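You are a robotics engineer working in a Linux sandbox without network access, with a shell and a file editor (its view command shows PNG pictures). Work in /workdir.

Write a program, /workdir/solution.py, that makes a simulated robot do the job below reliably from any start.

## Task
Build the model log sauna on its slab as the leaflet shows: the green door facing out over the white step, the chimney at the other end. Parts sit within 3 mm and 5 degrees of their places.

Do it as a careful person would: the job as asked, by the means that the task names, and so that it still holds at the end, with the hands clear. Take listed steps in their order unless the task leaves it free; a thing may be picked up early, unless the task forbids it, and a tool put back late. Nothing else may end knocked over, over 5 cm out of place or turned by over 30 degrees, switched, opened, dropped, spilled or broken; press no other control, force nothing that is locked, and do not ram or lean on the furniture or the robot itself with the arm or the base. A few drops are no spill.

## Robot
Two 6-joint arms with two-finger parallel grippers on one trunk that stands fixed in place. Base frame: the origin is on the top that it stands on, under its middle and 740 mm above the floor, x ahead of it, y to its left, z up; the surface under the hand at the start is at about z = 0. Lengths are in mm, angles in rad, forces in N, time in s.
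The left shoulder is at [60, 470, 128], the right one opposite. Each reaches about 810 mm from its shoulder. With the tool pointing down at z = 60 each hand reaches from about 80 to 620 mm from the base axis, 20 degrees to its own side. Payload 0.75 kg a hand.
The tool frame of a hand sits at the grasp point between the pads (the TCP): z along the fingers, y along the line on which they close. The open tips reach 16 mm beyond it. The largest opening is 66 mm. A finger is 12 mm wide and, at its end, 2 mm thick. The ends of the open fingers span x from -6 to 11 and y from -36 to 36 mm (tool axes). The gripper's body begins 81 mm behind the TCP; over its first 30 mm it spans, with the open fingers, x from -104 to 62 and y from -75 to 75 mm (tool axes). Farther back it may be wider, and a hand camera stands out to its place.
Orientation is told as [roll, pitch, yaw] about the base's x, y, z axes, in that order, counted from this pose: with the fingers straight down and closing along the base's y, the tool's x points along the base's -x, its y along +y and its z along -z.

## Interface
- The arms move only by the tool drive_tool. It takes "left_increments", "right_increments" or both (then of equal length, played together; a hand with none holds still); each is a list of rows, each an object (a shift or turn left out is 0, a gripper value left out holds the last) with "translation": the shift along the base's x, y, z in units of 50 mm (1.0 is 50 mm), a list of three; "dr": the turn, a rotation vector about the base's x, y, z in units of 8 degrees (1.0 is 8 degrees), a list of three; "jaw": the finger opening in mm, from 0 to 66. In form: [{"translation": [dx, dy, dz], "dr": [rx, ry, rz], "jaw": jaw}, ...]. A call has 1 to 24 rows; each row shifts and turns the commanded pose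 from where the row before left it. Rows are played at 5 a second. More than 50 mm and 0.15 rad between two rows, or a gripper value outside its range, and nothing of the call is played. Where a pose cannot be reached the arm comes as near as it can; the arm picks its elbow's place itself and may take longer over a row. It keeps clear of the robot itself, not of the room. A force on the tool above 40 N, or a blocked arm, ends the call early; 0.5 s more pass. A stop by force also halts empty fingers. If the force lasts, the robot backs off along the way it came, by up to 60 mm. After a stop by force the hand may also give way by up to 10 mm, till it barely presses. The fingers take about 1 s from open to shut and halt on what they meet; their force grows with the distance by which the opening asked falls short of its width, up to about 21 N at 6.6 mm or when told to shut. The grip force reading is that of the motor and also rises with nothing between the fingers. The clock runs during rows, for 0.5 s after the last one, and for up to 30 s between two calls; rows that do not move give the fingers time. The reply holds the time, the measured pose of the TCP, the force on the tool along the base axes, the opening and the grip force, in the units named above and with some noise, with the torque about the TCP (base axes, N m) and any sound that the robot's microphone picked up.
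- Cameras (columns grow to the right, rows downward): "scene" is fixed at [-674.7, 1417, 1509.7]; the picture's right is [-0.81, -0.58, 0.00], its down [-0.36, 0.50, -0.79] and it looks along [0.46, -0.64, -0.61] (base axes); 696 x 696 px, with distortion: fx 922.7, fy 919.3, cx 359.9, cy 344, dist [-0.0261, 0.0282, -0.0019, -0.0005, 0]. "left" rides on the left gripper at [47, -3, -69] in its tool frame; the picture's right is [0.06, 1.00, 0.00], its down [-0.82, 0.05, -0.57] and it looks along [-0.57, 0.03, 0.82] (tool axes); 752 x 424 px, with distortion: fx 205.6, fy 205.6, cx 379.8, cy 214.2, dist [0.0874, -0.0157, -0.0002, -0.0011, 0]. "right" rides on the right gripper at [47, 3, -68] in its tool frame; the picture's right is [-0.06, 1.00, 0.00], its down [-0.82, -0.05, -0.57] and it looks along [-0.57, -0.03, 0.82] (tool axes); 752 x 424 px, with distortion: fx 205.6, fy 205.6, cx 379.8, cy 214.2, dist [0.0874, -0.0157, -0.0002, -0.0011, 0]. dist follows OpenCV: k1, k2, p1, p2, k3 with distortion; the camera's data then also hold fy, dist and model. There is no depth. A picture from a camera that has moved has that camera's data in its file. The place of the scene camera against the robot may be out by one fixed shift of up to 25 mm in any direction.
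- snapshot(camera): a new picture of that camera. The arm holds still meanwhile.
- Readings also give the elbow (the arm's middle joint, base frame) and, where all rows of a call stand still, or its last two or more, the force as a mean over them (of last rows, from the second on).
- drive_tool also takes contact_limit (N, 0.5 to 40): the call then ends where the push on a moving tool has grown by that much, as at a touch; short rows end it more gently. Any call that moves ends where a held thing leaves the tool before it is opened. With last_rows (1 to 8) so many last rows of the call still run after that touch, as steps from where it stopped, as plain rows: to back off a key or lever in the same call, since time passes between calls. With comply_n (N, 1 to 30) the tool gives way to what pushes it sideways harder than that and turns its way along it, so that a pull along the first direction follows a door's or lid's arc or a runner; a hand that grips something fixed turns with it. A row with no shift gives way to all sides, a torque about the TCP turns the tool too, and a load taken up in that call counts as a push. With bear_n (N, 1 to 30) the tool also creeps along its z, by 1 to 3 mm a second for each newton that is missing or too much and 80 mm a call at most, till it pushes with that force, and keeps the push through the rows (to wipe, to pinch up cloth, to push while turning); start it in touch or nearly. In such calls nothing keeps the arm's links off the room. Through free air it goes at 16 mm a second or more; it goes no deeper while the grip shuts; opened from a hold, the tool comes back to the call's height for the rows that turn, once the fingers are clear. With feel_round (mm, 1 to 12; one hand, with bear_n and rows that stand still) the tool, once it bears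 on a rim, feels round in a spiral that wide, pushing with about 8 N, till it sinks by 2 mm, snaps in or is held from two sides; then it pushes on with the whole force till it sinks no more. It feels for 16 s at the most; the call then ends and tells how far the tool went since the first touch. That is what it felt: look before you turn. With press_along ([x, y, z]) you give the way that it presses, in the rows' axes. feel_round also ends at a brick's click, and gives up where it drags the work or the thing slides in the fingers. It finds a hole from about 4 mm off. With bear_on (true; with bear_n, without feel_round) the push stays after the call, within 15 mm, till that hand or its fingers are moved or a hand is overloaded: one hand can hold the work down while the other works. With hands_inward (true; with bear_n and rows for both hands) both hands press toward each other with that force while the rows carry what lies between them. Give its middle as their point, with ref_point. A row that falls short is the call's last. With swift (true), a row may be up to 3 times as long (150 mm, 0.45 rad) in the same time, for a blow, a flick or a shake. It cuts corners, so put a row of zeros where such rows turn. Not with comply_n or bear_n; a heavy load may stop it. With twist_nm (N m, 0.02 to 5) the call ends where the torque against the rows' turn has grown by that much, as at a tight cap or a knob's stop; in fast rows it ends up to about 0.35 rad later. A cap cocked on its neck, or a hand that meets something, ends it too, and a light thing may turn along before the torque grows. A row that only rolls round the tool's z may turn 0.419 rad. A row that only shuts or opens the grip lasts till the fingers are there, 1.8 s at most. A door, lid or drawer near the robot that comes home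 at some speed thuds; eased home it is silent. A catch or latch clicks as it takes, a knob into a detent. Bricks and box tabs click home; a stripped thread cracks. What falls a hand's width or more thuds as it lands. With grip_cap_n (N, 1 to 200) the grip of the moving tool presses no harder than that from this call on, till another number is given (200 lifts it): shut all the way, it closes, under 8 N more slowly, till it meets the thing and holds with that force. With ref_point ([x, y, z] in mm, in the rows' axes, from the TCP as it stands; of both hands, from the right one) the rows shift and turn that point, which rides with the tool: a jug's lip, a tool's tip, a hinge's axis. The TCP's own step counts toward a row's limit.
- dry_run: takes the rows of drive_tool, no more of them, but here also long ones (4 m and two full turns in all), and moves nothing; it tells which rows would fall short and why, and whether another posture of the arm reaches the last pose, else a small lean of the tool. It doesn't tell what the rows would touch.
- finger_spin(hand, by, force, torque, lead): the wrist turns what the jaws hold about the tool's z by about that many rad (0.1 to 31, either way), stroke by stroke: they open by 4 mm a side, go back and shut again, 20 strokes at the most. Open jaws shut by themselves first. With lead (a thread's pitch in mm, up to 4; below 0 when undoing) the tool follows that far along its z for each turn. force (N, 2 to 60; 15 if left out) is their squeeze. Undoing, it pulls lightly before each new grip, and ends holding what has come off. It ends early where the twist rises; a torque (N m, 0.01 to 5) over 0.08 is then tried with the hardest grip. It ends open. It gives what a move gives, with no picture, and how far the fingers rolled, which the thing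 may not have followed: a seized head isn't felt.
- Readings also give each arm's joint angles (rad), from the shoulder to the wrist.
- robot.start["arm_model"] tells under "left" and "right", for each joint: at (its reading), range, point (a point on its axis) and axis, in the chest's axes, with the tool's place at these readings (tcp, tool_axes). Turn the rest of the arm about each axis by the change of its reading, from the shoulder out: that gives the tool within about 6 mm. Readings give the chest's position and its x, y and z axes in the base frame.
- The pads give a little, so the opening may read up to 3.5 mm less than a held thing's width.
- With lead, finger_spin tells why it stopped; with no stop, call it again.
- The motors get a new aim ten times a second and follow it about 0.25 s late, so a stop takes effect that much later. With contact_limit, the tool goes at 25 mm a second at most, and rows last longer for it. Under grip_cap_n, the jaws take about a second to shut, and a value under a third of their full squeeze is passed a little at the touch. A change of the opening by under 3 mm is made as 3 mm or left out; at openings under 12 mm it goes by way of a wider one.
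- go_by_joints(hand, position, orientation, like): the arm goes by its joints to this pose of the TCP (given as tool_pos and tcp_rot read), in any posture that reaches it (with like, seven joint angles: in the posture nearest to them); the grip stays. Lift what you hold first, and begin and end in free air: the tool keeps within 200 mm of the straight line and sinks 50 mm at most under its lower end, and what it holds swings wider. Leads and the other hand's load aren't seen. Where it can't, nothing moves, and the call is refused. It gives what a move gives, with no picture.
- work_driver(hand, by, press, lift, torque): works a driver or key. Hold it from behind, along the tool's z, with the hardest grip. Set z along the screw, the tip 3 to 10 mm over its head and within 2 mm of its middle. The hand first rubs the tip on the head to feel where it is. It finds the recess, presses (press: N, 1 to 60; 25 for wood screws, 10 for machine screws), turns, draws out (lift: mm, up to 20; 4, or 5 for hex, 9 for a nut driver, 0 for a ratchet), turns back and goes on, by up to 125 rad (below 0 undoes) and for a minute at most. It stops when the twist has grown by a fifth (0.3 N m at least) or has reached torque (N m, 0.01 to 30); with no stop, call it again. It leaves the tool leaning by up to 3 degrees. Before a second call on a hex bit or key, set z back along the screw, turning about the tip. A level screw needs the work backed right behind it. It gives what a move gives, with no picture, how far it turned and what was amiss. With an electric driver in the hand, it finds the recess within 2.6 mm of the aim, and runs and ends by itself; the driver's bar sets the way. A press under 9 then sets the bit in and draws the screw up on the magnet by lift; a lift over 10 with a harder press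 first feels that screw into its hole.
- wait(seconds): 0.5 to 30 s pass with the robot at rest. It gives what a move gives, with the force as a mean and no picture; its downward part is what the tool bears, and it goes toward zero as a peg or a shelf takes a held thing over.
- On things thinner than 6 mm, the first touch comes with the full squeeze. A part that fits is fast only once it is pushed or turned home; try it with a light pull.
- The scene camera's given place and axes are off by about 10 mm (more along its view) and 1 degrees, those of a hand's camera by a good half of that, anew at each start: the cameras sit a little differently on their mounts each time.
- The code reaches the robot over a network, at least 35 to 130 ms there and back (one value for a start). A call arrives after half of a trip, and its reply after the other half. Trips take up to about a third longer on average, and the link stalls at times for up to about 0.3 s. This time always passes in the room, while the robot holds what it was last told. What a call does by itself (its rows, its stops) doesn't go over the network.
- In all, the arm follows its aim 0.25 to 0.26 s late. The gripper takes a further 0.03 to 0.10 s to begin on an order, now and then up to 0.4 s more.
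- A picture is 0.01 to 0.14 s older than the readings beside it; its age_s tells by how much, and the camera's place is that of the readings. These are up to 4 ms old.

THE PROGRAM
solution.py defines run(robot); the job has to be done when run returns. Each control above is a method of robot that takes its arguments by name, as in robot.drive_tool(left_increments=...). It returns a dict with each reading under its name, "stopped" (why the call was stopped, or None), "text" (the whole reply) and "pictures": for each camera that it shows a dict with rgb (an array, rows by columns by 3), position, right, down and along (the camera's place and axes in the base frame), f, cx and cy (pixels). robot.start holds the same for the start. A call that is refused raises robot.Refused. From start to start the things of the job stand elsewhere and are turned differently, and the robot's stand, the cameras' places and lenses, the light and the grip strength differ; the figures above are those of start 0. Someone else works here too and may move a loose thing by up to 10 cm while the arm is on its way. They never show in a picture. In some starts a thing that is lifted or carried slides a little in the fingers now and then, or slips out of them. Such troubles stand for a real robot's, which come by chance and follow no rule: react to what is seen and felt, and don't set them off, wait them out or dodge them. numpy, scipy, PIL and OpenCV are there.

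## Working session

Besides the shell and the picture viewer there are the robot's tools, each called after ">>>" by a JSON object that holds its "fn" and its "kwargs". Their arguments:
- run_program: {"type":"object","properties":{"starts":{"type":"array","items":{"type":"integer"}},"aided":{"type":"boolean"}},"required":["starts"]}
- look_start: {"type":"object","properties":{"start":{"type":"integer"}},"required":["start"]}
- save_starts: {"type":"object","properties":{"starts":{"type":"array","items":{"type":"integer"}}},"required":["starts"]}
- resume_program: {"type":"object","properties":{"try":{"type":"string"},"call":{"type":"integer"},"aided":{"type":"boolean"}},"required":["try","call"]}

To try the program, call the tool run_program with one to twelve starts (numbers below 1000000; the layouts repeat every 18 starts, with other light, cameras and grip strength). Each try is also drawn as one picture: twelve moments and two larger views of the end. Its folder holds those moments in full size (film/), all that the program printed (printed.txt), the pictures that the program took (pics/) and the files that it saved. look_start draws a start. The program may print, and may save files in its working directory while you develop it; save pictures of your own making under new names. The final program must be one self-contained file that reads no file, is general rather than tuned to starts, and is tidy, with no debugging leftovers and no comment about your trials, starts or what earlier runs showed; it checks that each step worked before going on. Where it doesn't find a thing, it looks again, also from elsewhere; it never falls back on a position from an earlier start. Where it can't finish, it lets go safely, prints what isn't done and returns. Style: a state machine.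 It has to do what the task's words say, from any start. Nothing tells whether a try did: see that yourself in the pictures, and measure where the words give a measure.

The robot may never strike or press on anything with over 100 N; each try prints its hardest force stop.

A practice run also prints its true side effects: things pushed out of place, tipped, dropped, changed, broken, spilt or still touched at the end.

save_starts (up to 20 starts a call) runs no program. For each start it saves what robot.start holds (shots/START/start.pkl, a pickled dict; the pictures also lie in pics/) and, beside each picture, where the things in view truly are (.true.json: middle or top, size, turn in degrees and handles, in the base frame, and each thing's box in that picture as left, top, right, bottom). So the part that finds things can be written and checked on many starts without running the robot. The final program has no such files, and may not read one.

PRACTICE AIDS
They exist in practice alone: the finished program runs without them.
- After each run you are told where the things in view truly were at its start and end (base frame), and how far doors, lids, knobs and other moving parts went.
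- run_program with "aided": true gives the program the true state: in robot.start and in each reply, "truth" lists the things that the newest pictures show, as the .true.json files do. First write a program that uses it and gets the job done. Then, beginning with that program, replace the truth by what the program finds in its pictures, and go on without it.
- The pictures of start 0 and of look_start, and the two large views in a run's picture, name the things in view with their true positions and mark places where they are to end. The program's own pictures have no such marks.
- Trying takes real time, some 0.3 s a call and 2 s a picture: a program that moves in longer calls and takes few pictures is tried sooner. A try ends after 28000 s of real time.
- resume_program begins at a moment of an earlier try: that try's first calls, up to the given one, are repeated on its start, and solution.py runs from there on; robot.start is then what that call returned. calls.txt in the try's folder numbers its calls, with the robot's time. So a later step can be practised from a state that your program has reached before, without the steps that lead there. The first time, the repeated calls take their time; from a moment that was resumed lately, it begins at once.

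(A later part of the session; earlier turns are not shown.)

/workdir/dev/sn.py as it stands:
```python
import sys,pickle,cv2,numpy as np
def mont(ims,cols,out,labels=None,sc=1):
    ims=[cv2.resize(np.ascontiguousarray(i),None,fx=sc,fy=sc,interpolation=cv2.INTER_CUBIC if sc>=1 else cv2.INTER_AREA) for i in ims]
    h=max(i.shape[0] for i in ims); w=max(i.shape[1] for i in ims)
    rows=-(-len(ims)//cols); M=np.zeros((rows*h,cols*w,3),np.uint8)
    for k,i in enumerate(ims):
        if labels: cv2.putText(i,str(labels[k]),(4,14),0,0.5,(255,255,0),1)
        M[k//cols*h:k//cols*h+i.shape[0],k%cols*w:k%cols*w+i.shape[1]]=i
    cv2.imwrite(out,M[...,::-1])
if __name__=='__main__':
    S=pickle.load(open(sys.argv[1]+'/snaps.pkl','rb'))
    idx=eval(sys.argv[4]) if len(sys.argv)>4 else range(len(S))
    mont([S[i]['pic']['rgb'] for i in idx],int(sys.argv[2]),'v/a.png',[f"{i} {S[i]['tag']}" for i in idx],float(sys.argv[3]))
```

```bash
cd /workdir; cat src/h_plan.py
```

```text
# ---------------------------------------------------------------- the leaflet's steps

class Goal:
    """A part's place in the slab's frame, where the step lies toward -y."""

    def __init__(self, kind, x, y, z, yaw=0):
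        self.kind, self.place = kind, flat(x, y + DIM['house_y'], z, np.radians(yaw))


COURSES = [[Goal('long', -55, 0, 30, 90), Goal('long', 55, 0, 30, 90)],
           [Goal('door', 0, -70, 42), Goal('short', 0, 70, 42)],
           [Goal('long', -55, 0, 54, 90), Goal('long', 55, 0, 54, 90)],
           [Goal('door', 0, -70, 66), Goal('short', 0, 70, 66)],
           [Goal('long', -55, 0, 78, 90), Goal('long', 55, 0, 78, 90)],
           [Goal('gable', 0, -70, 78.3), Goal('gable', 0, 70, 78.3)],
           [Goal('beam', 0, 0, 125.4, 90)],
           [Goal('roof', 0, 0, 88)],
           [Goal('chimney', 0, 52, 145)]]
LEVEL = {goal: level for level, course in enumerate(COURSES) for goal in course}
TURNS = dict(long=2, short=2, door=1, gable=2, beam=2, roof=1, chimney=4)                  # how many turns look alike
SINKS = dict(long=5.7, short=5.7, door=5.7, gable=5.7, beam=13., roof=16., chimney=10.5)   # how far a part sinks into its seat


def alike(kind, T):
    """The poses that look the same as T for a kind of part."""
    return [T @ flat(0, 0, 0, 2 * np.pi * k / TURNS[kind]) for k in range(TURNS[kind])]


# ---------------------------------------------------------------- grips and room

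PAD = np.array([3., 0, 8])                             # the middle of the pads, in the tool's frame
JAW_ROOM = 18.                                         # how much wider than a part the jaws open
HOVER = 40.                                            # the height over a grip or a seat at which the tool arrives
BODY = np.array(box(np.linspace(-40, 62, 7), np.linspace(-75, 75, 9), (-81, -130))
                + box((-104, -85, -60), np.linspace(-35, 35, 5), (-81, -130)) + box((-45, 0, 45), (-45, 0, 45), (-170, -210))
                + box([64], (-21, 0, 21), [-57]) + box([77], (-21, 0, 21), [-76]))


def fingers(width):
    """Points on the fingers at an opening, in the tool's frame."""
    points = np.linspace(box((-2, 3, 8), (0, 1.5), [15.7]), box((-26, -2, 22), (6, 31), [-50]), 16).reshape(-1, 3)
    return np.vstack([(points + (0, width / 2, 0)) * (1, s, 1) for s in (-1, 1)])


class Grip:
    """A way to hold a shape: the pads close along the y of a frame on it, and the tool leans about that line."""

    def __init__(self, shape, frame, lean, cost):
        left, right = (100 - shape.cast(apply(frame, (0, 100 * s, 0)), -s * frame[None, :3, 1])[0][0] for s in (-1, 1))
        self.width, self.opening = left + right, min(left + right + JAW_ROOM, OPEN)
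        self.frame = frame @ pose((0, (right - left) / 2, 0))
        self.pose = self.frame @ pose(turn=(0, lean, 0)) @ DOWN @ pose(-PAD)
        self.cost, self.fingers = cost + (lean / 0.5) ** 2, fingers(self.opening)
        self.possible = shape.depth(apply(self.pose, fingers(self.width))).max() < 0.5 and shape.depth(apply(self.pose, BODY)).max() < -8

    def rolled(self, angle):
        """The tool's pose on the part, leaning sideways; the part lines up with the pads as it is lifted."""
        return self.frame @ pose(turn=(angle, 0, 0)) @ inv(self.frame) @ self.pose


def grips_of(kind, height, offsets, turns=(0, 180), lever=30):
    frames = [(flat(0, 0, height, np.radians(turn)) @ pose((offset, 0, 0)), (offset / lever) ** 2) for turn in turns for offset in offsets]
    grips = [Grip(SHAPES[kind], frame, lean, cost) for frame, cost in frames for lean in np.radians(np.arange(-45, 46, 7.5))]
    return [grip for grip in grips if grip.possible]


ALONG = (-30, -15, 0, 15, 30)
GRIPS = dict(long=grips_of('long', 0.5, ALONG), short=grips_of('short', 0.5, ALONG), door=grips_of('door', 0.5, (-31, -8, 0, 8, 31)),
             gable=grips_of('gable', 33, ALONG), beam=grips_of('beam', 3, ALONG),
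             roof=grips_of('roof', 62, (-24, -12, 0, 12, 24), (90, 270), 15), chimney=grips_of('chimney', 25, [0], (0, 90, 180, 270)))


class Relief:
    """How high things reach over each cell of the table."""

    def __init__(self, scene):
        field = np.where((GRID[..., 0] > 790) | (abs(GRID[..., 1]) > 690), 400., 0)
        for middle, radius, height in ROBOT_FEET:
            field[np.linalg.norm(GRID - middle, axis=-1) < radius] = height
        sky = np.array([0, 0, 1e6])
        for shape, T in scene:
            corners = apply(T, shape.points)[:, :2]
            under = ((GRID > corners.min(0)) & (GRID < corners.max(0))).all(-1)
            rays = np.c_[GRID[under], np.zeros(under.sum())] - sky
            field[under] = np.maximum(field[under], sky[2] * (1 - shape.cast(apply(inv(T), sky), rays @ T[:3, :3])[0]))
        self.field, self.widened = field.astype(np.float32), {}

    def around(self, points, margin):
        """The greatest height within a margin around each point."""
        if margin not in self.widened:
            size = 2 * round(margin / CELL) + 1
            self.widened[margin] = cv2.dilate(self.field, cv2.getStructuringElement(cv2.MORPH_ELLIPSE, (size, size)))
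        cells = ((points[:, :2] - GRID[0, 0]) / CELL).round().astype(int).clip(0, np.array(GRID.shape[:2]) - 1)
        return self.widened[margin][cells[:, 0], cells[:, 1]]

    def room(self, points, margin):
        return (points[:, 2] - self.around(points, margin)).min()


def effort(arm, tool, grip, relief):
    """The cost of coming down to a tool pose with a grip's opening; infinite where it cannot be done."""
    if arm.chain.slack(tool) < -20:
        return np.inf
    tips, body = apply(tool, grip.fingers), apply(tool, BODY)
    if relief.room(tips, 2.5) < 1 or relief.room(body, 7.5) < 7:
        return np.inf
    slack, q = arm.slack(raised(tool, HOVER)), arm.joints(raised(tool, HOVER / 2))
    if slack < 6 or (q < arm.chain.limits[:, 0] + 0.08).any() or (q > arm.chain.limits[:, 1] - 0.08).any():
        return np.inf
    return (25 / slack) ** 2 + (relief.room(tips, 5) < 1) + 2 * (relief.room(body, 15) < 15)


def route(arm, target, points, relief):
    """Poses on the way to a target. The joints turn evenly, and the tool rises wherever its points would come near something."""
    here, turn = arm.tool(), arm.joints(target) - arm.q
    count = 2 * int(max(abs(turn).max() / 0.11, np.linalg.norm(gap(here, target)[:3]) / 28)) + 3
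    path = np.array([arm.tool(arm.q + share * turn) for share in np.linspace(0, 1, count)])
    path[:, 2, 3] = np.linspace(here[2, 3], target[2, 3], count)
    apart = abs(np.arange(count) - np.arange(count)[:, None])
    for _ in range(3):
        lift = np.array([np.clip(15 - relief.room(apply(T, points), 12.5), 0, 120) for T in path])
        path[:, 2, 3] += (lift - 8 * (apart - 1).clip(0)).max(1)
        for T in path:
            T[:2, 3] += unit(arm.chain.shoulder[:2] - T[:2, 3]) * 1.1 * max(0, 5 - arm.chain.slack(T), 5 - arm.slack(T))
    return list(path[::2]) + [target]


# ---------------------------------------------------------------- choosing the next move

# The pick is the tool's pose on the part. The place is in the slab's frame if there is a goal, else on the table.
Job = namedtuple('Job', 'cost arm part grip pick goal place')
Hold = namedtuple('Hold', 'cost arm grip pose')
EASY, DETOUR = 4.5, 2.                                 # a cost that is always accepted, and the extra cost of a move by way of the table
SPOTS = np.array(list(itertools.product(range(140, 581, 40), range(-520, 521, 40))))


def cheapest(choices):
    return min((choice for choice in choices if choice and np.isfinite(choice.cost)), key=lambda choice: choice.cost, default=None)


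class Planner:
    def __init__(self, world):
        self.world, self.foreseen = world, {}

    def open_goals(self):
        return [goal for goal in LEVEL if all(part.goal is not goal for part in self.world.parts)]

    def loose(self, kind=None):
        return [part for part in self.world.parts if part.local is not None and not part.goal and kind in (None, part.kind)]

    def relief(self, without=None):
        return Relief([(body.shape, body.pose()) for body in self.world.known() if body is not without])

    def future(self, goal):
        """The relief as it will be when a goal's turn comes."""
        world, later = self.world, {other.kind for other in LEVEL if LEVEL[other] >= LEVEL[goal]}
        staying = [body for body in world.known() if body.kind in later | {'slab', 'leaflet'}]
        built = [(SHAPES[other.kind], world.slab.pose() @ other.place) for other in LEVEL if LEVEL[other] < LEVEL[goal]]
        return Relief([(body.shape, body.pose()) for body in staying] + built)

    def pick(self, arm, T, grip, relief):
        """The best way to take a part at this pose with this grip."""
        straight = Hold(effort(arm, T @ grip.pose, grip, relief), arm, grip, grip.pose)
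        if not -50 < arm.chain.slack(T @ grip.pose) < 35:
            return straight
        poses = [(grip.rolled(angle), 1 + 100 * angle ** 2) for angle in (-0.22, -0.12, 0.12, 0.22)]
        return min([straight] + [Hold(cost + effort(arm, T @ G, grip, relief), arm, grip, G) for G, cost in poses], key=lambda hold: hold.cost)

    def picks(self, part, relief):
        holds = [self.pick(arm, part.pose(), grip, relief) for arm in self.world.arms for grip in GRIPS[part.kind]]
        return sorted((hold for hold in holds if np.isfinite(hold.cost)), key=lambda hold: hold.cost + hold.grip.cost)

    def seatings(self, goal, relief):
        """The ways to hold a part at its goal, the best first."""
        holds = [Hold(grip.cost + effort(arm, T @ grip.pose, grip, relief), arm, grip, T)
                 for T in alike(goal.kind, self.world.slab.pose() @ goal.place) for arm in self.world.arms for grip in GRIPS[goal.kind]]
        return sorted((hold for hold in holds if np.isfinite(hold.cost)), key=lambda hold: hold.cost)

    def straight(self, parts, goal, relief):
        """The best way to take one of the parts to a goal in one move."""
        best = None
        for cost, arm, grip, T in self.seatings(goal, relief):
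            for part in parts if not best or cost < best.cost else ():
                pick = self.pick(arm, part.pose(), grip, relief)
                swing = abs(arm.joints(part.pose() @ pick.pose) - arm.joints(T @ grip.pose)).sum()
                best = cheapest([best, Job(cost + 0.7 * pick.cost + 0.25 * swing, arm, part, grip, pick.pose, goal, inv(self.world.slab.pose()) @ T)])
        return best

    def spots(self, part, reliefs):
        """Free places on the table for a part, the nearest first."""
        rest = resting(part.shape, (0, 0, 0))
        for spot in SPOTS[np.linalg.norm(SPOTS - part.pose()[:2, 3], axis=1).argsort()]:
            for yaw in np.radians(np.arange(0, 360, 30)):
                T = flat(*spot, 0, yaw) @ rest
                if all(relief.around(apply(T, part.shape.wires), 35).max() < 1 for relief in reliefs):
                    yield T

    def staged(self, part, relief):
        """The best way to set a part down on the table where it will be easy to take to its goal."""
        goal = next(goal for goal in self.open_goals() if goal.kind == part.kind)
        later, jobs = self.future(goal), []
        picks, seatings = self.picks(part, relief)[:24], self.seatings(goal, later)[:12]
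        for T in self.spots(part, (relief, later)) if picks else ():
            onward = min((cost + 0.7 * effort(arm, T @ grip.pose, grip, later) for cost, arm, grip, _ in seatings), default=np.inf)
            if np.isfinite(onward):
                jobs.append(cheapest(Job(DETOUR + onward + 0.5 * (grip.cost + cost + effort(arm, T @ grip.pose, grip, relief)),
                                         arm, part, grip, G, None, T) for cost, arm, grip, G in picks))
            if sum(job is not None for job in jobs) > 60:
                break
        return cheapest(jobs)

    def cleared(self, part, relief):
        """The best way to move aside a neighbour that keeps the fingers from a part."""
        near = [other for other in self.loose() if other is not part and np.linalg.norm(gap(other.pose(), part.pose())[:2]) < 200]
        return cheapest(self.staged(other, relief) for other in near if self.picks(part, self.relief(without=other)))

    def early(self, goal, relief):
        """A move that takes the part for a late goal out of where the growing house would hem it in."""
        for part in self.loose(goal.kind):
            if np.linalg.norm(self.foreseen.get(part, np.inf) - part.pose()[:3, 3]) > 10:
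                self.foreseen[part] = part.pose()[:3, 3]
                job = self.straight([part], goal, self.future(goal))
                if not job or job.cost > EASY:
                    job = cheapest([job, self.staged(part, relief)])
                    return job if job and not job.goal else None

    def next_job(self):
        relief, goals = self.relief(), self.open_goals()
        now = [goal for goal in goals if LEVEL[goal] == LEVEL[goals[0]]]
        for goal in goals[len(now):]:
            job = KIT[goal.kind] == 1 and self.early(goal, relief)
            if job:
                return job
        job = cheapest(self.straight(self.loose(goal.kind), goal, relief) for goal in now)
        if job and job.cost < EASY:
            return job
        parts = {part for goal in now for part in self.loose(goal.kind)}
        return cheapest([job] + [self.staged(part, relief) for part in parts]) or cheapest(self.cleared(part, relief) for part in parts)
```

```bash
cd /workdir; cat src/i_main.py dev/tail.py dev/build.sh dev/sum.py dev/lib.py
```

```text
# ---------------------------------------------------------------- the state machine

def looking(x, y, z, yaw=0, pitch=0):
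    return flat(x, y, z, np.radians(yaw)) @ pose(turn=(0, -np.radians(pitch), 0)) @ DOWN


# Where the left hand goes to see its half of the table (x, y, z, yaw, pitch), and where it waits; the right hand mirrors it.
SURVEY = np.array([(260, 40, 260, 0, 0), (290, 90, 170, -90, 0), (260, 0, 170, 90, 0), (400, 110, 220, 0, 0), (500, 260, 250, 0, 0),
                   (540, 470, 260, 0, 10), (350, 360, 270, 0, 0), (330, 520, 260, -90, 0), (190, 400, 260, 0, -10), (140, 200, 260, 0, -10)])
PARKED = (230, 470, 250, 0, 0)
ON_TABLE = spread(3, .1, .2, 1.5)                      # how far a part may lie from where it was last seen
ON_HOUSE = spread(.3, .1, .1, .1)
IN_HAND = np.r_[1.5, .5, 1.5, np.radians([1, 2, .7])]  # how far it may have shifted in the fingers, in the tool's frame
SLID = np.r_[8, 1, 5, np.radians([2, 10, 2])]
ALIGNED = np.array([.7, .7, 1.8, .025, .025, .008])
TRIES = 8                                              # setbacks allowed for one step of the leaflet


def mirrored(arm, view):
    return looking(*view * np.array([1, arm.sign, 1, arm.sign, 1]))


class Builder:
    """Each state does one step, checks it and returns the next state."""

    def __init__(self, robot):
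        self.robot, self.arms = robot, [Arm(robot, side) for side in ('left', 'right')]
        self.cameras = {arm: Camera(robot, arm) for arm in self.arms}
        self.world = World(self.arms)
        self.planner = Planner(self.world)
        self.arm, self.job, self.lost, self.setbacks = self.arms[0], None, {}, 0

    def run(self):
        state = self.survey
        while state:
            try:
                state = state()
            except (Stopped, self.robot.Refused):
                state = self.recover

    # ---- helpers

    def held(self):
        return next((part for part in self.world.parts if part.parent is self.arm), None)

    def go(self, target, jaw=None):
        arm, part = self.arm, self.held()
        points = np.vstack([BODY, fingers(max(arm.width, jaw or 0))] + ([apply(part.local, part.shape.wires)] if part else []))
        arm.travel(route(arm, target, points, self.planner.relief(without=part)), jaw=jaw, still=1)

    def use(self, arm):
        """Changes to an arm; the other one gets out of its way."""
        if arm is not self.arm:
            self.go(mirrored(self.arm, PARKED))
            self.arm = arm

    def shoot_from(self, target):
        room = self.planner.relief().room(apply(target, np.vstack([BODY, fingers(OPEN)])), 15)
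        self.go(raised(target, max(0, 25 - room)), OPEN)
        return self.cameras[self.arm].shoot()

    def visible(self, view, bodies, least=0.15):
        return [body for body in bodies if body.local is not None and view.sight(apply(body.pose(), body.shape.wires)) > least]

    def house(self):
        return [self.world.slab] + [part for part in self.world.parts if part.goal]

    def forget(self, part):
        self.lost[part] = part.pose()
        part.parent = part.local = part.goal = None

    def setback(self, state):
        self.setbacks += 1
        return state if self.setbacks <= TRIES else self.finish

    def seat_pose(self):
        """Where the held part is to come to rest. On the house it follows most of what the parts below it are off."""
        job = self.job
        if not job.goal:
            return job.place
        below = [part for part in self.world.parts if part.goal and LEVEL[part.goal] == LEVEL[job.goal] - 1]
        off = np.mean([gap(part.goal.place, part.local)[:3] for part in below] or [np.zeros(3)], axis=0)
        return self.world.slab.pose() @ pose(off * (0.7, 0.7, 0)) @ job.place

    def watch_load(self):
        """Takes a picture to learn how the held part lies against the hand and the house; tells whether it was seen."""
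        world, part, view = self.world, self.held(), self.cameras[self.arm].shoot()
        members = self.visible(view, self.house(), 0.05) + [part]
        state, fits = world.state(), []
        for doubt in (IN_HAND, SLID):
            world.restore(state)
            world.loosen(part, doubt)
            fits.append((world.fit(view, members)[part].score, world.state()))
            if fits[0][0] > 0.7:
                break
        score, best = max(fits, key=lambda fit: fit[0] + 0.05 * (fit is fits[0]))
        world.restore(best if score > FITS else state)
        return score > FITS

    # ---- states

    def survey(self):
        """Looks over the whole table, learns the arms' errors from the slab and finds the parts."""
        world, views = self.world, []
        for self.arm in self.arms:
            self.go(mirrored(self.arm, PARKED))
        for arm in self.arms:
            self.use(arm)
            own = [self.shoot_from(mirrored(arm, view)) for view in SURVEY]
            self.cameras[arm].calibrate(own)
            views += own
        for view in views:
            if world.slab.local is None:
                find(world, [view], [world.slab], 0.8)
        if world.slab.local is None:
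            return self.setback(self.survey)
        for view in views:
            world.check(view, [world.slab], 0.7, 40)
        find(world, views, [world.leaflet] + world.parts)
        for arm in self.arms:
            world.doubt(world.rows[arm][:-6], ARM_SPREAD / 3)
        for body in world.known():
            world.loosen(body, ON_TABLE)
        for view in views:
            world.check(view, self.visible(view, [world.slab] + world.parts))
        find(world, views, [body for body in [world.leaflet] + world.parts if body.local is None])
        return self.choose

    def search(self):
        """Looks for lost parts from around where they were last seen, and then over the whole table."""
        world, views = self.world, []
        for T in list(self.lost.values()):
            self.use(max(self.arms, key=lambda arm: arm.sign * T[1, 3]))
            heading = np.arctan2(*(T[:2, 3] - self.arm.chain.shoulder[:2])[::-1])
            for turn in (0, -70, 70):
                target = pose(T[:3, 3] * (1, 1, 0)) @ looking(0, 0, 190, np.degrees(heading) + turn, 10) @ pose((20, 0, 0))
                target[:2, 3] -= np.array([np.cos(heading), np.sin(heading)]) * max(0, 25 - self.arm.slack(target)) * 1.2
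                views.append(self.shoot_from(target))
                self.review(views[-1])
            find(world, views, [part for part in world.parts if part.local is None])
            if all(part.local is not None for part in world.parts):
                break
        else:
            for arm in self.arms:
                self.use(arm)
                for view in SURVEY:
                    views.append(self.shoot_from(mirrored(arm, view)))
                    self.review(views[-1])
            find(world, views, [part for part in world.parts if part.local is None])
        self.lost = {}
        return self.setback(self.choose)

    def review(self, view):
        """Fits all that a view shows well, and forgets loose parts that are not there any more."""
        loose = self.visible(view, self.planner.loose(), 0.25)
        for part in loose:
            self.world.loosen(part, ON_TABLE)
        for body in self.world.check(view, self.visible(view, self.house()) + loose):
            if body in loose:
                self.forget(body)

    def choose(self):
        if not self.planner.open_goals():
            return self.finish
        if any(part.local is None for part in self.world.parts):
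            return self.search
        self.job = self.planner.next_job()
        return self.approach if self.job else self.finish

    def approach(self):
        """Goes over the part and makes sure that it still lies there."""
        job = self.job
        before = job.part.pose()
        self.use(job.arm)
        self.go(raised(before @ job.pick, HOVER), job.grip.opening)
        self.review(self.cameras[self.arm].shoot())
        if self.lost:
            return self.search
        return self.grip if np.linalg.norm(gap(before, job.part.pose())[:3]) < 10 else self.choose

    def grip(self):
        arm, job = self.arm, self.job
        target = job.part.pose() @ job.pick
        arm.glide(target)
        if gap(target, arm.tool())[2] > 7:
            return self.recover
        arm.settle(target, np.array([1.5, 1.5, 1.5, .03, .03, .03]), PAD, tries=4)
        arm.jaws(0)
        if not job.grip.width - 5 < arm.width < job.grip.width + 3:
            arm.jaws(job.grip.opening)
            return self.recover
        slip = (inv(job.grip.frame) @ inv(job.part.pose()) @ arm.tool() @ pose(PAD))[:3, 3] * (1, 0, 1)
        local = inv(pose(job.grip.frame[:3, :3] @ slip) @ job.grip.pose)
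        job.part.goal = None
        self.world.put(job.part, local, np.zeros(6), arm)
        self.world.loosen(job.part, IN_HAND)
        return self.lift

    def lift(self):
        self.arm.glide(raised(self.arm.tool(), HOVER))
        return self.carry if self.watch_load() else self.recover

    def carry(self):
        self.go(raised(self.seat_pose() @ inv(self.job.part.local), HOVER))
        return self.align

    def align(self):
        """Brings the part to just over its seat, till a picture shows it there."""
        arm, part = self.arm, self.job.part
        sink, within = (SINKS[part.kind], ALIGNED) if self.job.goal else (3, 3 * ALIGNED)
        for _ in range(4):
            if not self.watch_load():
                return self.recover
            target = arm.above(raised(self.seat_pose() @ inv(part.local), sink - 1), 4.5)
            miss = gap(part.pose(), target @ part.local)
            if (abs(miss) < 1.3 * within).all():
                break
            if abs(miss[2]) > 8:
                arm.glide(raised(target, 2))
            arm.settle(target, within, part.local[:3, 3])
        return self.seat

    def seat(self):
        """Lowers the part till it is at its height or rests on something, without pressing on it."""
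        arm, part = self.arm, self.job.part
        arm.lower(self.height())
        if self.height() > 1:
            arm.lower(min(self.height(), 3))
        if self.job.goal and self.height() > SINKS[part.kind] - 1 and self.setbacks % 3 < 2:
            arm.glide(raised(arm.tool(), 8))
            return self.setback(self.align)
        return self.release

    def height(self):
        return gap(self.seat_pose(), self.job.part.pose())[2]

    def seated(self, T):
        """Whether a part at this pose is down in the seat of the job."""
        miss = step_of(inv(self.seat_pose()) @ T)
        return (abs(miss) < np.r_[2.5, 2.5, 2.2, np.radians([4, 2, 2])]).all()

    def release(self):
        arm, job, world = self.arm, self.job, self.world
        parent = world.slab if job.goal else None
        world.put(job.part, job.place, spread(1.5, 1.5, 1.5, 1) if job.goal else ON_TABLE, parent)
        arm.jaws(job.grip.opening)
        arm.glide(raised(arm.tool(), HOVER))
        return self.verify

    def verify(self):
        """Looks whether the part has come to rest in its place."""
        job, world, view = self.job, self.world, self.cameras[self.arm].shoot()
        members = self.visible(view, self.house(), 0.05) + [job.part]
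        state = world.state()
        if world.fit(view, members)[job.part].score < FITS:
            world.restore(state)
            self.forget(job.part)
            return self.search
        if job.goal:
            if not self.seated(job.part.pose()):
                return self.setback(self.choose)
            world.restore(state)
            world.put(job.part, job.place, spread(.8, .3, .3, .4), world.slab)
            world.fit(view, members)
            job.part.goal, self.setbacks = job.goal, 0
        return self.choose

    def recover(self):
        """After a stop or a failed check: backs off upward and finds out whether the part is still in the hand."""
        arm, part = self.arm, self.held()
        if self.setback(self.recover) == self.finish:
            return self.finish
        arm.take(self.robot.wait(seconds=1))
        if part and arm.width < self.job.grip.width - 5:
            self.forget(part)
            arm.glide(raised(arm.tool(), HOVER))
            return self.search
        arm.glide(raised(arm.tool(), 25))
        return self.carry if part else self.choose

    def finish(self):
        for self.arm in self.arms:
            self.go(mirrored(self.arm, PARKED))
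        missing = [goal.kind for goal in self.planner.open_goals()]
        print('Not placed: ' + ', '.join(missing) if missing else 'The sauna is built.')


def run(robot):
    Builder(robot).run()


# ================= dev tail
import pickle, time as _time, traceback, os
np.set_printoptions(precision=1, suppress=True, linewidth=220)
LOG = open('log.txt', 'w'); REC = []; NOW = dict(t=0., calls=0, pics=0, state='', b=None, cpu=_time.process_time())
U = np.r_[1, 1, 1, [57.3] * 3]
def say(*a): print(f"[{NOW['calls']:4d} {NOW['t']:6.1f}]", *a, file=LOG, flush=True)
def name(b): W = NOW['b'].world; return b.kind[:2] + (str(W.parts.index(b)) if b in W.parts else '')
def dump(W):
    bodies = [W.slab, W.leaflet] + W.parts; goals = list(LEVEL)
    return dict(errors=[a.errors.copy() for a in W.arms], lead=[a.lead for a in W.arms], aim=[a.aim for a in W.arms], cov=W.cov.astype(np.float32), mounts=[c.mount for c in NOW['b'].cameras.values()],
                bodies=[(None if b.parent is None else 'slab' if b.parent is W.slab else b.parent.side, b.local, goals.index(b.goal) if b.goal else None) for b in bodies])
class Spy:
    def __init__(s, r): s.r, s.start, s.Refused = r, r.start, r.Refused
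    def __getattr__(s, k):
        def f(**kw):
            try: o = getattr(s.r, k)(**kw)
            except s.r.Refused as e: say('REFUSED', k, e); raise
            NOW['calls'] += 1; NOW['t'] = o.get('t', NOW['t'])
            if o.get('stopped'): say('STOPPED', o['stopped'], '|', o['text'][:700].replace('\n', ' '))
            else:
                odd = [l for l in o['text'].split('\n') if any(w in l.lower() for w in ('sound', 'thud', 'click', 'short', 'hear', 'crack'))]
                if odd: say('NOTE', ' '.join(odd)[:300])
            if o.get('truth'): NOW['truth'] = o['truth']
            return o
        return f
def _wrap(cls, k, after):
    f = getattr(cls, k)
    def g(self, *a, **kw):
        o = f(self, *a, **kw); after(self, o, *a, **kw); return o
    g.__name__ = k; setattr(cls, k, g)
def _shot(cam, v):
    v.n = len(REC); REC.append(dict(side=v.arm.side, q=v.q, width=v.width, state=NOW['state'], call=NOW['calls'], world=dump(NOW['b'].world), truth=NOW.get('truth')))
    cv2.imwrite(f'v{v.n:03d}.png', v.rgb[..., ::-1])
_wrap(Camera, 'shoot', _shot)
def _fit(W, t, v, members, *a):
    if W.probe in members or NOW['state'] == 'survey': return
    say(f'  fit v{v.n}', ' '.join(f"{name(b)}:{x.score:.2f}/{x.seen:.0f}" for b, x in t.items()), 'view', v.arm.errors[17:] * U)
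    o = W.outline; im = cv2.resize((255 * (v.rgb / 255.) ** .8).astype(np.uint8), None, fx=2, fy=2, interpolation=cv2.INTER_CUBIC)
    for p, w, m in zip(o.pixel, o.weight / o.worth, o.miss):
        cv2.circle(im, tuple(np.round(((p + .5) * 2 - .5) * 16).astype(int).tolist()), 20, (0, 255, 0) if w > .5 and abs(m) < 2 else (0, 255, 255) if w > 0 and abs(m) < 2 else (255, 0, 0), -1, cv2.LINE_8, 4)
    cv2.imwrite(f'o{v.n:03d}.jpg', im[..., ::-1])
_wrap(World, 'fit', _fit)
def _load(b, o):
    p = b.held(); say('  load', o, 'in hand', step_of(inv(p.local @ b.job.grip.pose)) * U, 'to seat', step_of(inv(b.seat_pose()) @ p.pose()) * U if NOW['state'] != 'lift' else '', 'w', b.arm.width)
_wrap(Builder, 'watch_load', _load)
_wrap(Arm, 'settle', lambda a, o, T, within, point=(0, 0, 0), **k: say('  settle', o, gap(T @ pose(point), a.tool() @ pose(point)) * U, 'slack', round(a.slack(T))))
_wrap(Arm, 'glide', lambda a, o, T, **k: say('  glide', gap(T, a.tool()) * U))
_wrap(Arm, 'lower', lambda a, o, h: say('  lower', round(h, 1), step_of(inv(NOW['b'].seat_pose()) @ NOW['b'].job.part.pose()) * U))
_wrap(Arm, 'jaws', lambda a, o, w: say('  jaws', round(w), a.width))
_wrap(Builder, 'go', lambda b, o, T, *a: say('  go', b.arm.side, T[:3, 3], gap(T, b.arm.tool()) * U))
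_wrap(Builder, 'forget', lambda b, o, p: say('  FORGET', name(p), b.lost[p][:3, 3]))
_wrap(Builder, 'seated', lambda b, o, T: say('  seated', o, step_of(inv(b.seat_pose()) @ T) * U))
def _job(P, j):
    if j: G = j.grip.pose @ pose(PAD); say('JOB', name(j.part), j.arm.side, f'cost {j.cost:.1f} lean {np.degrees(np.arcsin(j.grip.pose[2, 0])):.0f} at', G[:3, 3], 'from', j.part.pose()[:3, 3], 'to', 'goal' if j.goal else 'table', j.place[:3, 3])
_wrap(Planner, 'next_job', _job)
EVENTS = []
def _state(k):
    f = getattr(Builder, k)
    def g(self):
        NOW['state'] = k; NOW['b'] = self; say(k.upper())
        if k in ('recover', 'search'): EVENTS.append(f"{k}@{NOW['calls']}")
        if k == 'choose': pickle.dump(dump(self.world), open(f"w{NOW['calls']:04d}.pkl", 'wb'))
        o = f(self)
        if k in ('survey', 'search'):
            for b in [self.world.slab, self.world.leaflet] + self.world.parts:
                if k == 'survey' or not b.goal: say('   ', name(b), 'MISSING' if b.local is None else (b.pose()[:3, 3], np.degrees(rotvec(b.pose()))))
            for a in self.arms: say('   ', np.degrees(a.errors[:6]), a.errors[6:9])
        return o
    g.__name__ = k; setattr(Builder, k, g)
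for _k in 'survey search choose approach grip lift carry align seat release verify recover finish'.split(): _state(_k)
def run(robot):
    t0 = _time.time(); b = NOW['b'] = Builder(Spy(robot)); pickle.dump(robot.start, open('start.pkl', 'wb'))
    try: MAIN(b)
    except Exception: traceback.print_exc(file=LOG); print(traceback.format_exc()[-900:])
    finally:
        pickle.dump(REC, open('rec.pkl', 'wb'))
        for p in b.world.parts:
            if p.goal: say('END', name(p), gap(p.goal.place, p.local)[:3], p.pose()[:3, 3])
        print(f"real {_time.time() - t0:.0f} cpu {_time.process_time() - NOW['cpu']:.0f} sim {NOW['t']:.0f} calls {NOW['calls']} pics {len(REC)}", *EVENTS)
def MAIN(b): b.run()
#!/bin/sh
cd /workdir; cat src/*.py dev/tail.py "$@" > solution.py; python -c "import ast;ast.parse(open('solution.py').read())"
import sys,re,glob
for d in sorted(glob.glob(f'/workdir/runs/{sys.argv[1]}*')):
    print('==',d.split('/')[-1]); cur=''; st=''
    for l in open(d+'/log.txt'):
        m=re.match(r'\[\s*(\d+)\s+([\d.]+)\] (.*)',l)
        if not m: print(l.rstrip()[:200]); continue
        c,t,x=m.groups(); x=re.sub(r'\s+',' ',x.strip()).replace('[ ','[').replace(' ]',']')
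        if x.isupper() and x.isalpha():
            st=x
            if x in('RECOVER','SEARCH','FINISH'): cur+=f' {x}@{c}'
            if x=='ALIGN': cur+=' A'
        elif x.startswith('JOB'):
            if cur: print(cur)
            w=x.split(); cur=f"{c} {w[1]} {w[2][0]} {w[6]}{'' if 'goal' in w else ' table'}"
        elif x.startswith('load') and st=='ALIGN': cur+='.' if 'True' in x else 'X'
        elif x.startswith('settle False'): cur+='!'
        elif x.startswith('lower'): cur+=' L'+x.split('[')[1].split()[2]
        elif x.startswith('seated'): cur+=' '+x[7]+x[x.index('['):]
        elif x.startswith('fit') and st=='VERIFY' and 'v' +x.split()[1] not in cur: cur+=' v'+x.split()[1]+':'+x.split(' view')[0].split(':')[-1]
        elif x.startswith(('FORGET','STOPPED','NOTE','REFUSED')): cur+=' <'+x[:70]+'>'
    print(cur)
import pickle,sys,json,time,glob
exec(''.join(open(f).read() for f in sorted(glob.glob('/workdir/src/[a-h]_*.py'))))
np.set_printoptions(precision=2,suppress=True,linewidth=200)
sys.path.insert(0,'/workdir/dev')
from sn import mont
KIND={'slate slab':'slab','long log':'long','short log':'short','door log':'door','gable':'gable','ridge beam':'beam','model roof':'roof','model chimney':'chimney'}
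REST={'long':11.7,'short':11.7,'door':11.7,'beam':8.5}
def truth_bodies(things):
    out=[]
    for t in things:
        k=KIND.get(t['name'])
        if k:
            T=flat(t['centre'][0],t['centre'][1],REST.get(k,0),np.radians(t['yaw']))
            if k=='door': T=T@pose((0,1.5,0))
            out.append([k,T])
    return out
def truth(s): return truth_bodies(json.load(open(f'/workdir/shots/{s%18}/pics/000_scene.true.json'))['things'])
def cam_pose(p):
    U,_,V=np.linalg.svd(np.c_[p['right'],p['down'],p['along']]); return pose(p['position'],U@V)
def prep(p): return p['rgb'].astype(np.float32)+BLACK_LEVEL
def draw(rgb,o,sc=2,crop=None,gain=1.3):
    im=cv2.resize((255*(rgb/255.)**(1/gain)).astype(np.uint8),None,fx=sc,fy=sc,interpolation=cv2.INTER_CUBIC)
    for i in range(len(o.pixel)):
        p=(o.pixel[i]+.5)*sc-.5
        w=o.weight[i] if hasattr(o,'weight') else 1
        if hasattr(o,'offset') and w>0:
            q=p+o.offset[i]*o.normal[i]*sc; cv2.line(im,tuple(np.round(p*16).astype(int).tolist()),tuple(np.round(q*16).astype(int).tolist()),(255,0,255),1,cv2.LINE_8,4)
        cv2.circle(im,tuple(np.round(p*16).astype(int).tolist()),16,(0,255,0) if w>.5 else (0,255,255) if w>0 else (255,0,0),-1,cv2.LINE_8,4)
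    if crop: im=im[crop[1]*sc:crop[3]*sc,crop[0]*sc:crop[2]*sc]
    return np.ascontiguousarray(im)
class Fake:
    def __init__(s,start): s.start=start
def load(run):
    st=pickle.load(open(f'/workdir/runs/{run}/start.pkl','rb')); S=pickle.load(open(f'/workdir/runs/{run}/snaps.pkl','rb')); r=Fake(st)
    arms=[Arm(r,h) for h in('left','right')]; cams={a.side:Camera(r,a) for a in arms}; V=[]
    for x in S:
        c=cams[x['hand']]; c.arm.q=x['q']; c.arm.width=x['width']; V.append(View(c,x['pic']['rgb']))
    for c in cams.values(): c.calibrate([v for v in V if v.camera is c])
    return World(arms),V,truth(int(run.split('start')[1]))
SURVEYS=sorted(p.split('/')[-2] for p in glob.glob('/workdir/runs/*/start.pkl'))
def load_cal(run):
    W,V,B=load(run)
    for a,e in zip(W.arms,pickle.load(open(f'/workdir/runs/{run}/errors.pkl','rb'))): a.errors=np.r_[e[:-6],np.zeros(6)]
    return W,V,B
def DEBUG(*a): pass
def report(W,B):
    out=[]
    for p in [W.slab]+W.parts:
        if p.local is None: out.append(p.kind+':MISSING'); continue
        T=p.pose(); k,X=min(B,key=lambda b:np.linalg.norm(b[1][:2,3]-T[:2,3])); D=inv(inv(B[0][1])@X)@inv(W.slab.pose())@T if p is not W.slab else inv(X)@T
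        per=dict(door=2,roof=2,slab=2,chimney=.5).get(k,1)*np.pi
        out.append(f"{p.kind[:2]}{'' if k==p.kind else '!='+k.upper()} {np.linalg.norm(D[:2,3]):.0f}/{np.degrees(wrap(yaw_of(D),per)):.0f}")
    return ', '.join(out)
def replay(run,n):
    """World as it was just before view n was fitted, and that view."""
    d=glob.glob(f'/workdir/runs/{run}*')[0]; R=pickle.load(open(d+'/rec.pkl','rb')); r=Fake(pickle.load(open(d+'/start.pkl','rb')))
    arms=[Arm(r,h) for h in('left','right')]; cams=[Camera(r,a) for a in arms]; W=World(arms); x=R[n]; set_world(W,cams,x['world'])
    def view(k):
        c=cams[R[k]['side']=='right']; q,w=c.arm.q,c.arm.width; c.arm.q,c.arm.width=R[k]['q'],R[k]['width']
        v=View(c,np.ascontiguousarray(cv2.imread(f'{d}/v{k:03d}.png')[...,::-1]))
        if k!=n: c.arm.q,c.arm.width=q,w
        return v
    W.view,W.R,W.cams=view,R,cams
    return W,view(n)
def set_world(W,cams,s):
    goals=list(LEVEL)
    for k,a in enumerate(W.arms): a.errors,a.lead,a.aim,cams[k].mount=s['errors'][k],s['lead'][k],s['aim'][k],s['mounts'][k]
    W.cov=s['cov'].astype(float)
    for b,(p,l,g) in zip([W.slab,W.leaflet]+W.parts,s['bodies']): b.parent,b.local,b.goal={None:None,'slab':W.slab,'left':W.arms[0],'right':W.arms[1]}[p],l,None if g is None else goals[g]
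```

```bash
cd /workdir; awk -v a=395 -v b=430 '{c=substr($0,2,4)+0} c>=a&&c<=b' runs/014_start16/log.txt | cut -c1-420; echo; awk -v a=440 -v b=470 '{c=substr($0,2,4)+0} c>=a&&c<=b' runs/014_start14/log.txt | cut -c1-420; sed -n 410,422p runs/014_start16/calls.txt | cut -c1-300
```

```text
[ 395  765.0]   glide [ 0.4 -0.7 -1.1  0.2  0.1  0.3]
[ 395  765.0]   settle True [ 0.4 -0.7  0.9  0.2  0.1  0.3] slack 58
[ 397  766.2]   fit v89 sl:0.94/1 lo0:0.95/30 lo1:1.00/0 lo2:0.97/30 lo3:0.70/14 lo4:0.94/5 lo5:0.99/13 do6:0.50/0 do7:0.07/1 sh8:0.85/6 sh9:0.93/15 ga10:0.83/18 ga11:0.93/85 be12:0.77/148 view [ 0.2 -0.3 -0.4  0.   0.1  0. ]
[ 397  766.2]   load True in hand [ 1.   0.1  3.7  0.1 -0.7 -0. ] to seat [ 1.2 -0.2 16.9 -0.2 -1.6  0.3] w 12.7
[ 398  768.6]   settle True [-0.2 -0.2  0.  -0.2 -0.9  0.1] slack 55
[ 400  769.8]   fit v90 sl:0.96/1 lo0:0.91/30 lo1:1.00/0 lo2:0.97/32 lo3:0.69/16 lo4:0.78/6 lo5:0.81/14 do6:0.28/1 do7:0.50/0 sh8:0.71/5 sh9:0.97/12 ga10:0.73/20 ga11:0.95/82 be12:0.77/147 view [ 0.  -0.2 -0.2  0.   0.1 -0. ]
[ 400  769.8]   load True in hand [ 0.4  0.1  3.5  0.2 -0.5  0. ] to seat [ 0.2 -0.2 16.5 -0.5 -1.   0.2] w 12.7
[ 400  769.8] SEAT
[ 401  773.0]   lower 16.5 [ 0.9 -1.8  6.5  0.4 -0.9 -0.2]
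[ 402  773.9]   lower 3 [ 1.4 -1.9  3.4  0.7 -0.9 -0.3]
[ 402  773.9] RELEASE
[ 403  775.1]   jaws 32 31.8
[ 404  776.6]   glide [-1.9  1.2 -5.7  0.4  0.2 -0.3]
[ 404  776.6] VERIFY
[ 406  777.7]   fit v91 sl:0.68/1 lo0:0.95/28 lo1:1.00/5 lo2:0.98/29 lo3:0.22/12 lo4:0.50/4 lo5:0.89/13 do6:0.50/4 do7:0.66/4 sh8:0.85/7 sh9:0.94/8 ga10:0.80/39 ga11:0.86/91 be12:0.62/152 view [-0.6 -0.8 -0.4  0.1  0.  -0. ]
[ 406  777.7]   seated True [ 0.5 -1.1  1.6  0.   0.1 -0.2]
[ 406  777.7]   fit v91 sl:0.42/0 lo0:0.96/27 lo1:1.00/5 lo2:1.00/27 lo3:0.47/11 lo4:1.00/4 lo5:0.89/14 do6:0.50/4 do7:0.62/4 sh8:0.79/8 sh9:1.00/6 ga10:0.84/40 ga11:0.86/96 be12:0.50/154 view [-0.6 -0.8 -0.4  0.1  0.  -0. ]
[ 406  777.7] CHOOSE
[ 406  777.7] JOB ro13 right cost 0.8 lean 0 at [ 0.  0. 62.] from [ 506.6 -337.    -0.3] to goal [ 0.  8. 88.]
[ 406  777.7] APPROACH
[ 408  791.8]   go left [230. 470. 250.] [ 3.1 -2.4  9.6 -0.5  0.7 -0.8]
[ 409  796.3]   go right [ 509.5 -336.9  109.7] [-4.8  0.   7.7  0.7  0.7  0.2]
[ 411  797.5]   fit v92 ro13:0.92/241 view [-0.1 -0.  -0.1 -0.1  0.1  0. ]
[ 411  797.5] GRIP
[ 412  799.5]   glide [ 1.1 -0.6  0.2 -0.   0.1  0.2]
[ 412  799.5]   settle True [ 1.1 -0.6  0.2 -0.   0.1  0.2] slack 119
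[ 413  801.0]   jaws 0 11.3
[ 413  801.0] LIFT
[ 414  802.5]   glide [-0.  -0.2 -4.  -0.2  0.5 -0.1]
[ 416  803.7]   fit v93 ro13:0.74/207 view [0. 0. 0. 0. 0. 0.]
[ 416  803.7]   load True in hand [-2.3  0.   0.4  0.1  0.5 -0.3] to seat  w 11.3
[ 416  803.7] CARRY
[ 417  807.0] NOTE right hand out of reach, approached as far as the arm can: row 6 (row 6: joint 5 at its end (1 is at the shoulder); short by 11.0 mm and 0.0 rad)
[ 417  807.0]   go right [228.8 -58.6 197.7] [ 289.4 -250.3  119.5    1.3   -6.5   20.5]
[ 417  807.0] ALIGN
[ 418  807.9] STOPPED stopped (right hand): the arm was blocked; the commanded pose is now the measured one | t: 807.9 left_tool_pos: [227.8, 477.7, 257.6] left_tcp_rot: [0.052, 0.042, -0.044] left_contact_force: [-0.7, -0.8, -0.6] left_mean force: [0.85, -0.04, 0.3] left_moment: [0.05, -0.03, -0.04] left_gripper_width: 31.8 left_finger_force: 0.1 left_joint angles: [0.019, -0.6, 0.0, 2.012, -0.056, 1.772, -0.035] le
[ 419  807.9]   fit v94 ro13:0.74/210 view [0. 0. 0. 0. 0. 0.]
[ 419  807.9]   load True in hand [-2.8 -0.   0.7  0.   0.8 -0.3] to seat [143.6 360.7 155.    5.6   3.1  20.4] w 11.3
[ 421  816.8]   glide [  -2.8 -438.7  -16.5   -7.    -6.9    1. ]
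[ 422  819.6] NOTE right hand out of reach, approached as far as the arm can: row 10 (row 10: joint 5 at its end (1 is at the shoulder); short by 36.0 mm and 0.035 rad)
[ 423  820.5] NOTE right hand out of reach, approached as far as the arm can: row 1 (row 1: joint 5 at its end (1 is at the shoulder); short by 39.0 mm and 0.035 rad)
[ 425  826.8] STOPPED stopped in row 10 (right hand): the force on the tool passed its limit at 40 N (the readings are from after the stop); the commanded pose is now the measured one | t: 826.8 left_tool_pos: [227.8, 477.8, 257.8] left_tcp_rot: [0.052, 0.042, -0.042] left_contact_force: [0.2, -0.2, -0.8] left_moment: [0.04, -0.03, -0.01] left_gripper_width: 31.8 left_finger_force: 0.1 left_joint angles: [0.017, -0.6
[ 425  826.8] RECOVER
[ 427  829.7]   glide [-1.1 -1.8 -0.8 -0.9 -0.1  0.2]
[ 427  829.7] CARRY
[ 429  841.2]   go right [229.3 -58.8 197.4] [-1.8 -4.3  3.2 -1.6  0.6 -0.6]
[ 429  841.2] ALIGN

[ 440  819.0]   lower 3 [-2.1 -1.9  6.7  0.2 -0.6  0.2]
[ 440  819.0] RELEASE
[ 441  821.1]   jaws 32 32.0
[ 442  822.5]   glide [ 0.9  0.3 -0.1  0.1 -0.2 -0.1]
[ 442  822.5] VERIFY
[ 444  823.5]   fit v95 sl:0.92/16 lo0:0.89/30 lo1:0.41/4 lo2:0.94/27 lo3:1.00/11 lo4:0.65/23 lo5:0.65/7 do6:0.50/4 do7:0.39/3 sh8:0.88/11 sh9:0.76/8 ga10:0.88/32 ga11:0.93/90 be12:0.59/137 view [-0.3  0.6 -0.4 -0.  -0.1  0.1]
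[ 444  823.5]   seated True [-0.1 -1.   1.6  0.9  0.2  0.1]
[ 444  823.5]   fit v95 sl:0.94/16 lo0:0.89/29 lo1:0.80/4 lo2:0.98/26 lo3:0.50/10 lo4:0.63/22 lo5:0.92/6 do6:1.00/3 do7:0.96/3 sh8:0.87/13 sh9:0.72/8 ga10:0.92/33 ga11:0.93/93 be12:0.59/98 view [-0.2  0.7 -0.3  0.  -0.1  0.1]
[ 444  823.5] CHOOSE
[ 444  823.5] JOB ro13 right cost 3.1 lean 15 at [ 0.  0. 62.] from [ 592.9 -404.8   -0.3] to goal [ 0.  8. 88.]
[ 444  823.5] APPROACH
[ 447  841.7]   go right [ 594.5 -409.6  108.7] [-3.7  0.3  4.7 -0.4  0.1  0.1]
[ 449  842.7]   fit v96 ro13:0.72/345 view [-0.1 -0.1  0.2 -0.1 -0.2 -0.1]
[ 449  842.7] GRIP
[ 450  844.7]   glide [ 0.6 -0.4 -1.1 -0.3 -0.2 -0.4]
[ 450  844.7]   settle True [ 0.6 -0.4 -1.1 -0.3 -0.2 -0.4] slack 33
[ 451  846.1]   jaws 0 11.5
[ 451  846.1] LIFT
[ 452  847.5]   glide [-1.2 -0.3 -3.1  0.1  0.6  0.2]
[ 454  848.6]   fit v97 ro13:0.74/294 view [0. 0. 0. 0. 0. 0.]
[ 454  848.6]   load True in hand [ 0.3 -0.3  2.5 -0.1 -0.5 -0.2] to seat  w 11.5
[ 454  848.6] CARRY
[ 456  857.4] NOTE right hand out of reach, approached as far as the arm can: row 8 (row 8: joint 5 at its end (1 is at the shoulder); short by 8.0 mm and 0.07 rad)
[ 457  861.4]   go right [330.9  -0.6 194.5] [  52.7 -131.6   61.2    6.2    4.5  -69.9]
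[ 457  861.4] ALIGN
[ 459  862.4]   fit v98 lo2:0.00/0 lo3:0.00/0 lo4:0.00/0 lo5:0.00/0 be12:0.00/0 ro13:0.88/301 view [0. 0. 0. 0. 0. 0.]
[ 459  862.4]   load True in hand [ 0.2  0.4  2.2  0.1 -0.3  0.4] to seat [129.4  42.5 100.9  -4.5   6.4 -69.3] w 11.5
[ 460  866.7]   glide [-56.7 -16.2  -5.4   0.2  -6.    1.2]
410 797.5 s wait
411 797.6 s snapshot
412 799.5 s drive_tool
413 801.0 s drive_tool
414 802.5 s drive_tool
415 803.7 s wait
416 803.9 s snapshot
417 807.0 s drive_tool
418 807.9 s wait
419 808.0 s snapshot
420 814.1 s drive_tool
421 816.8 s drive_tool
422 819.6 s drive_tool
```

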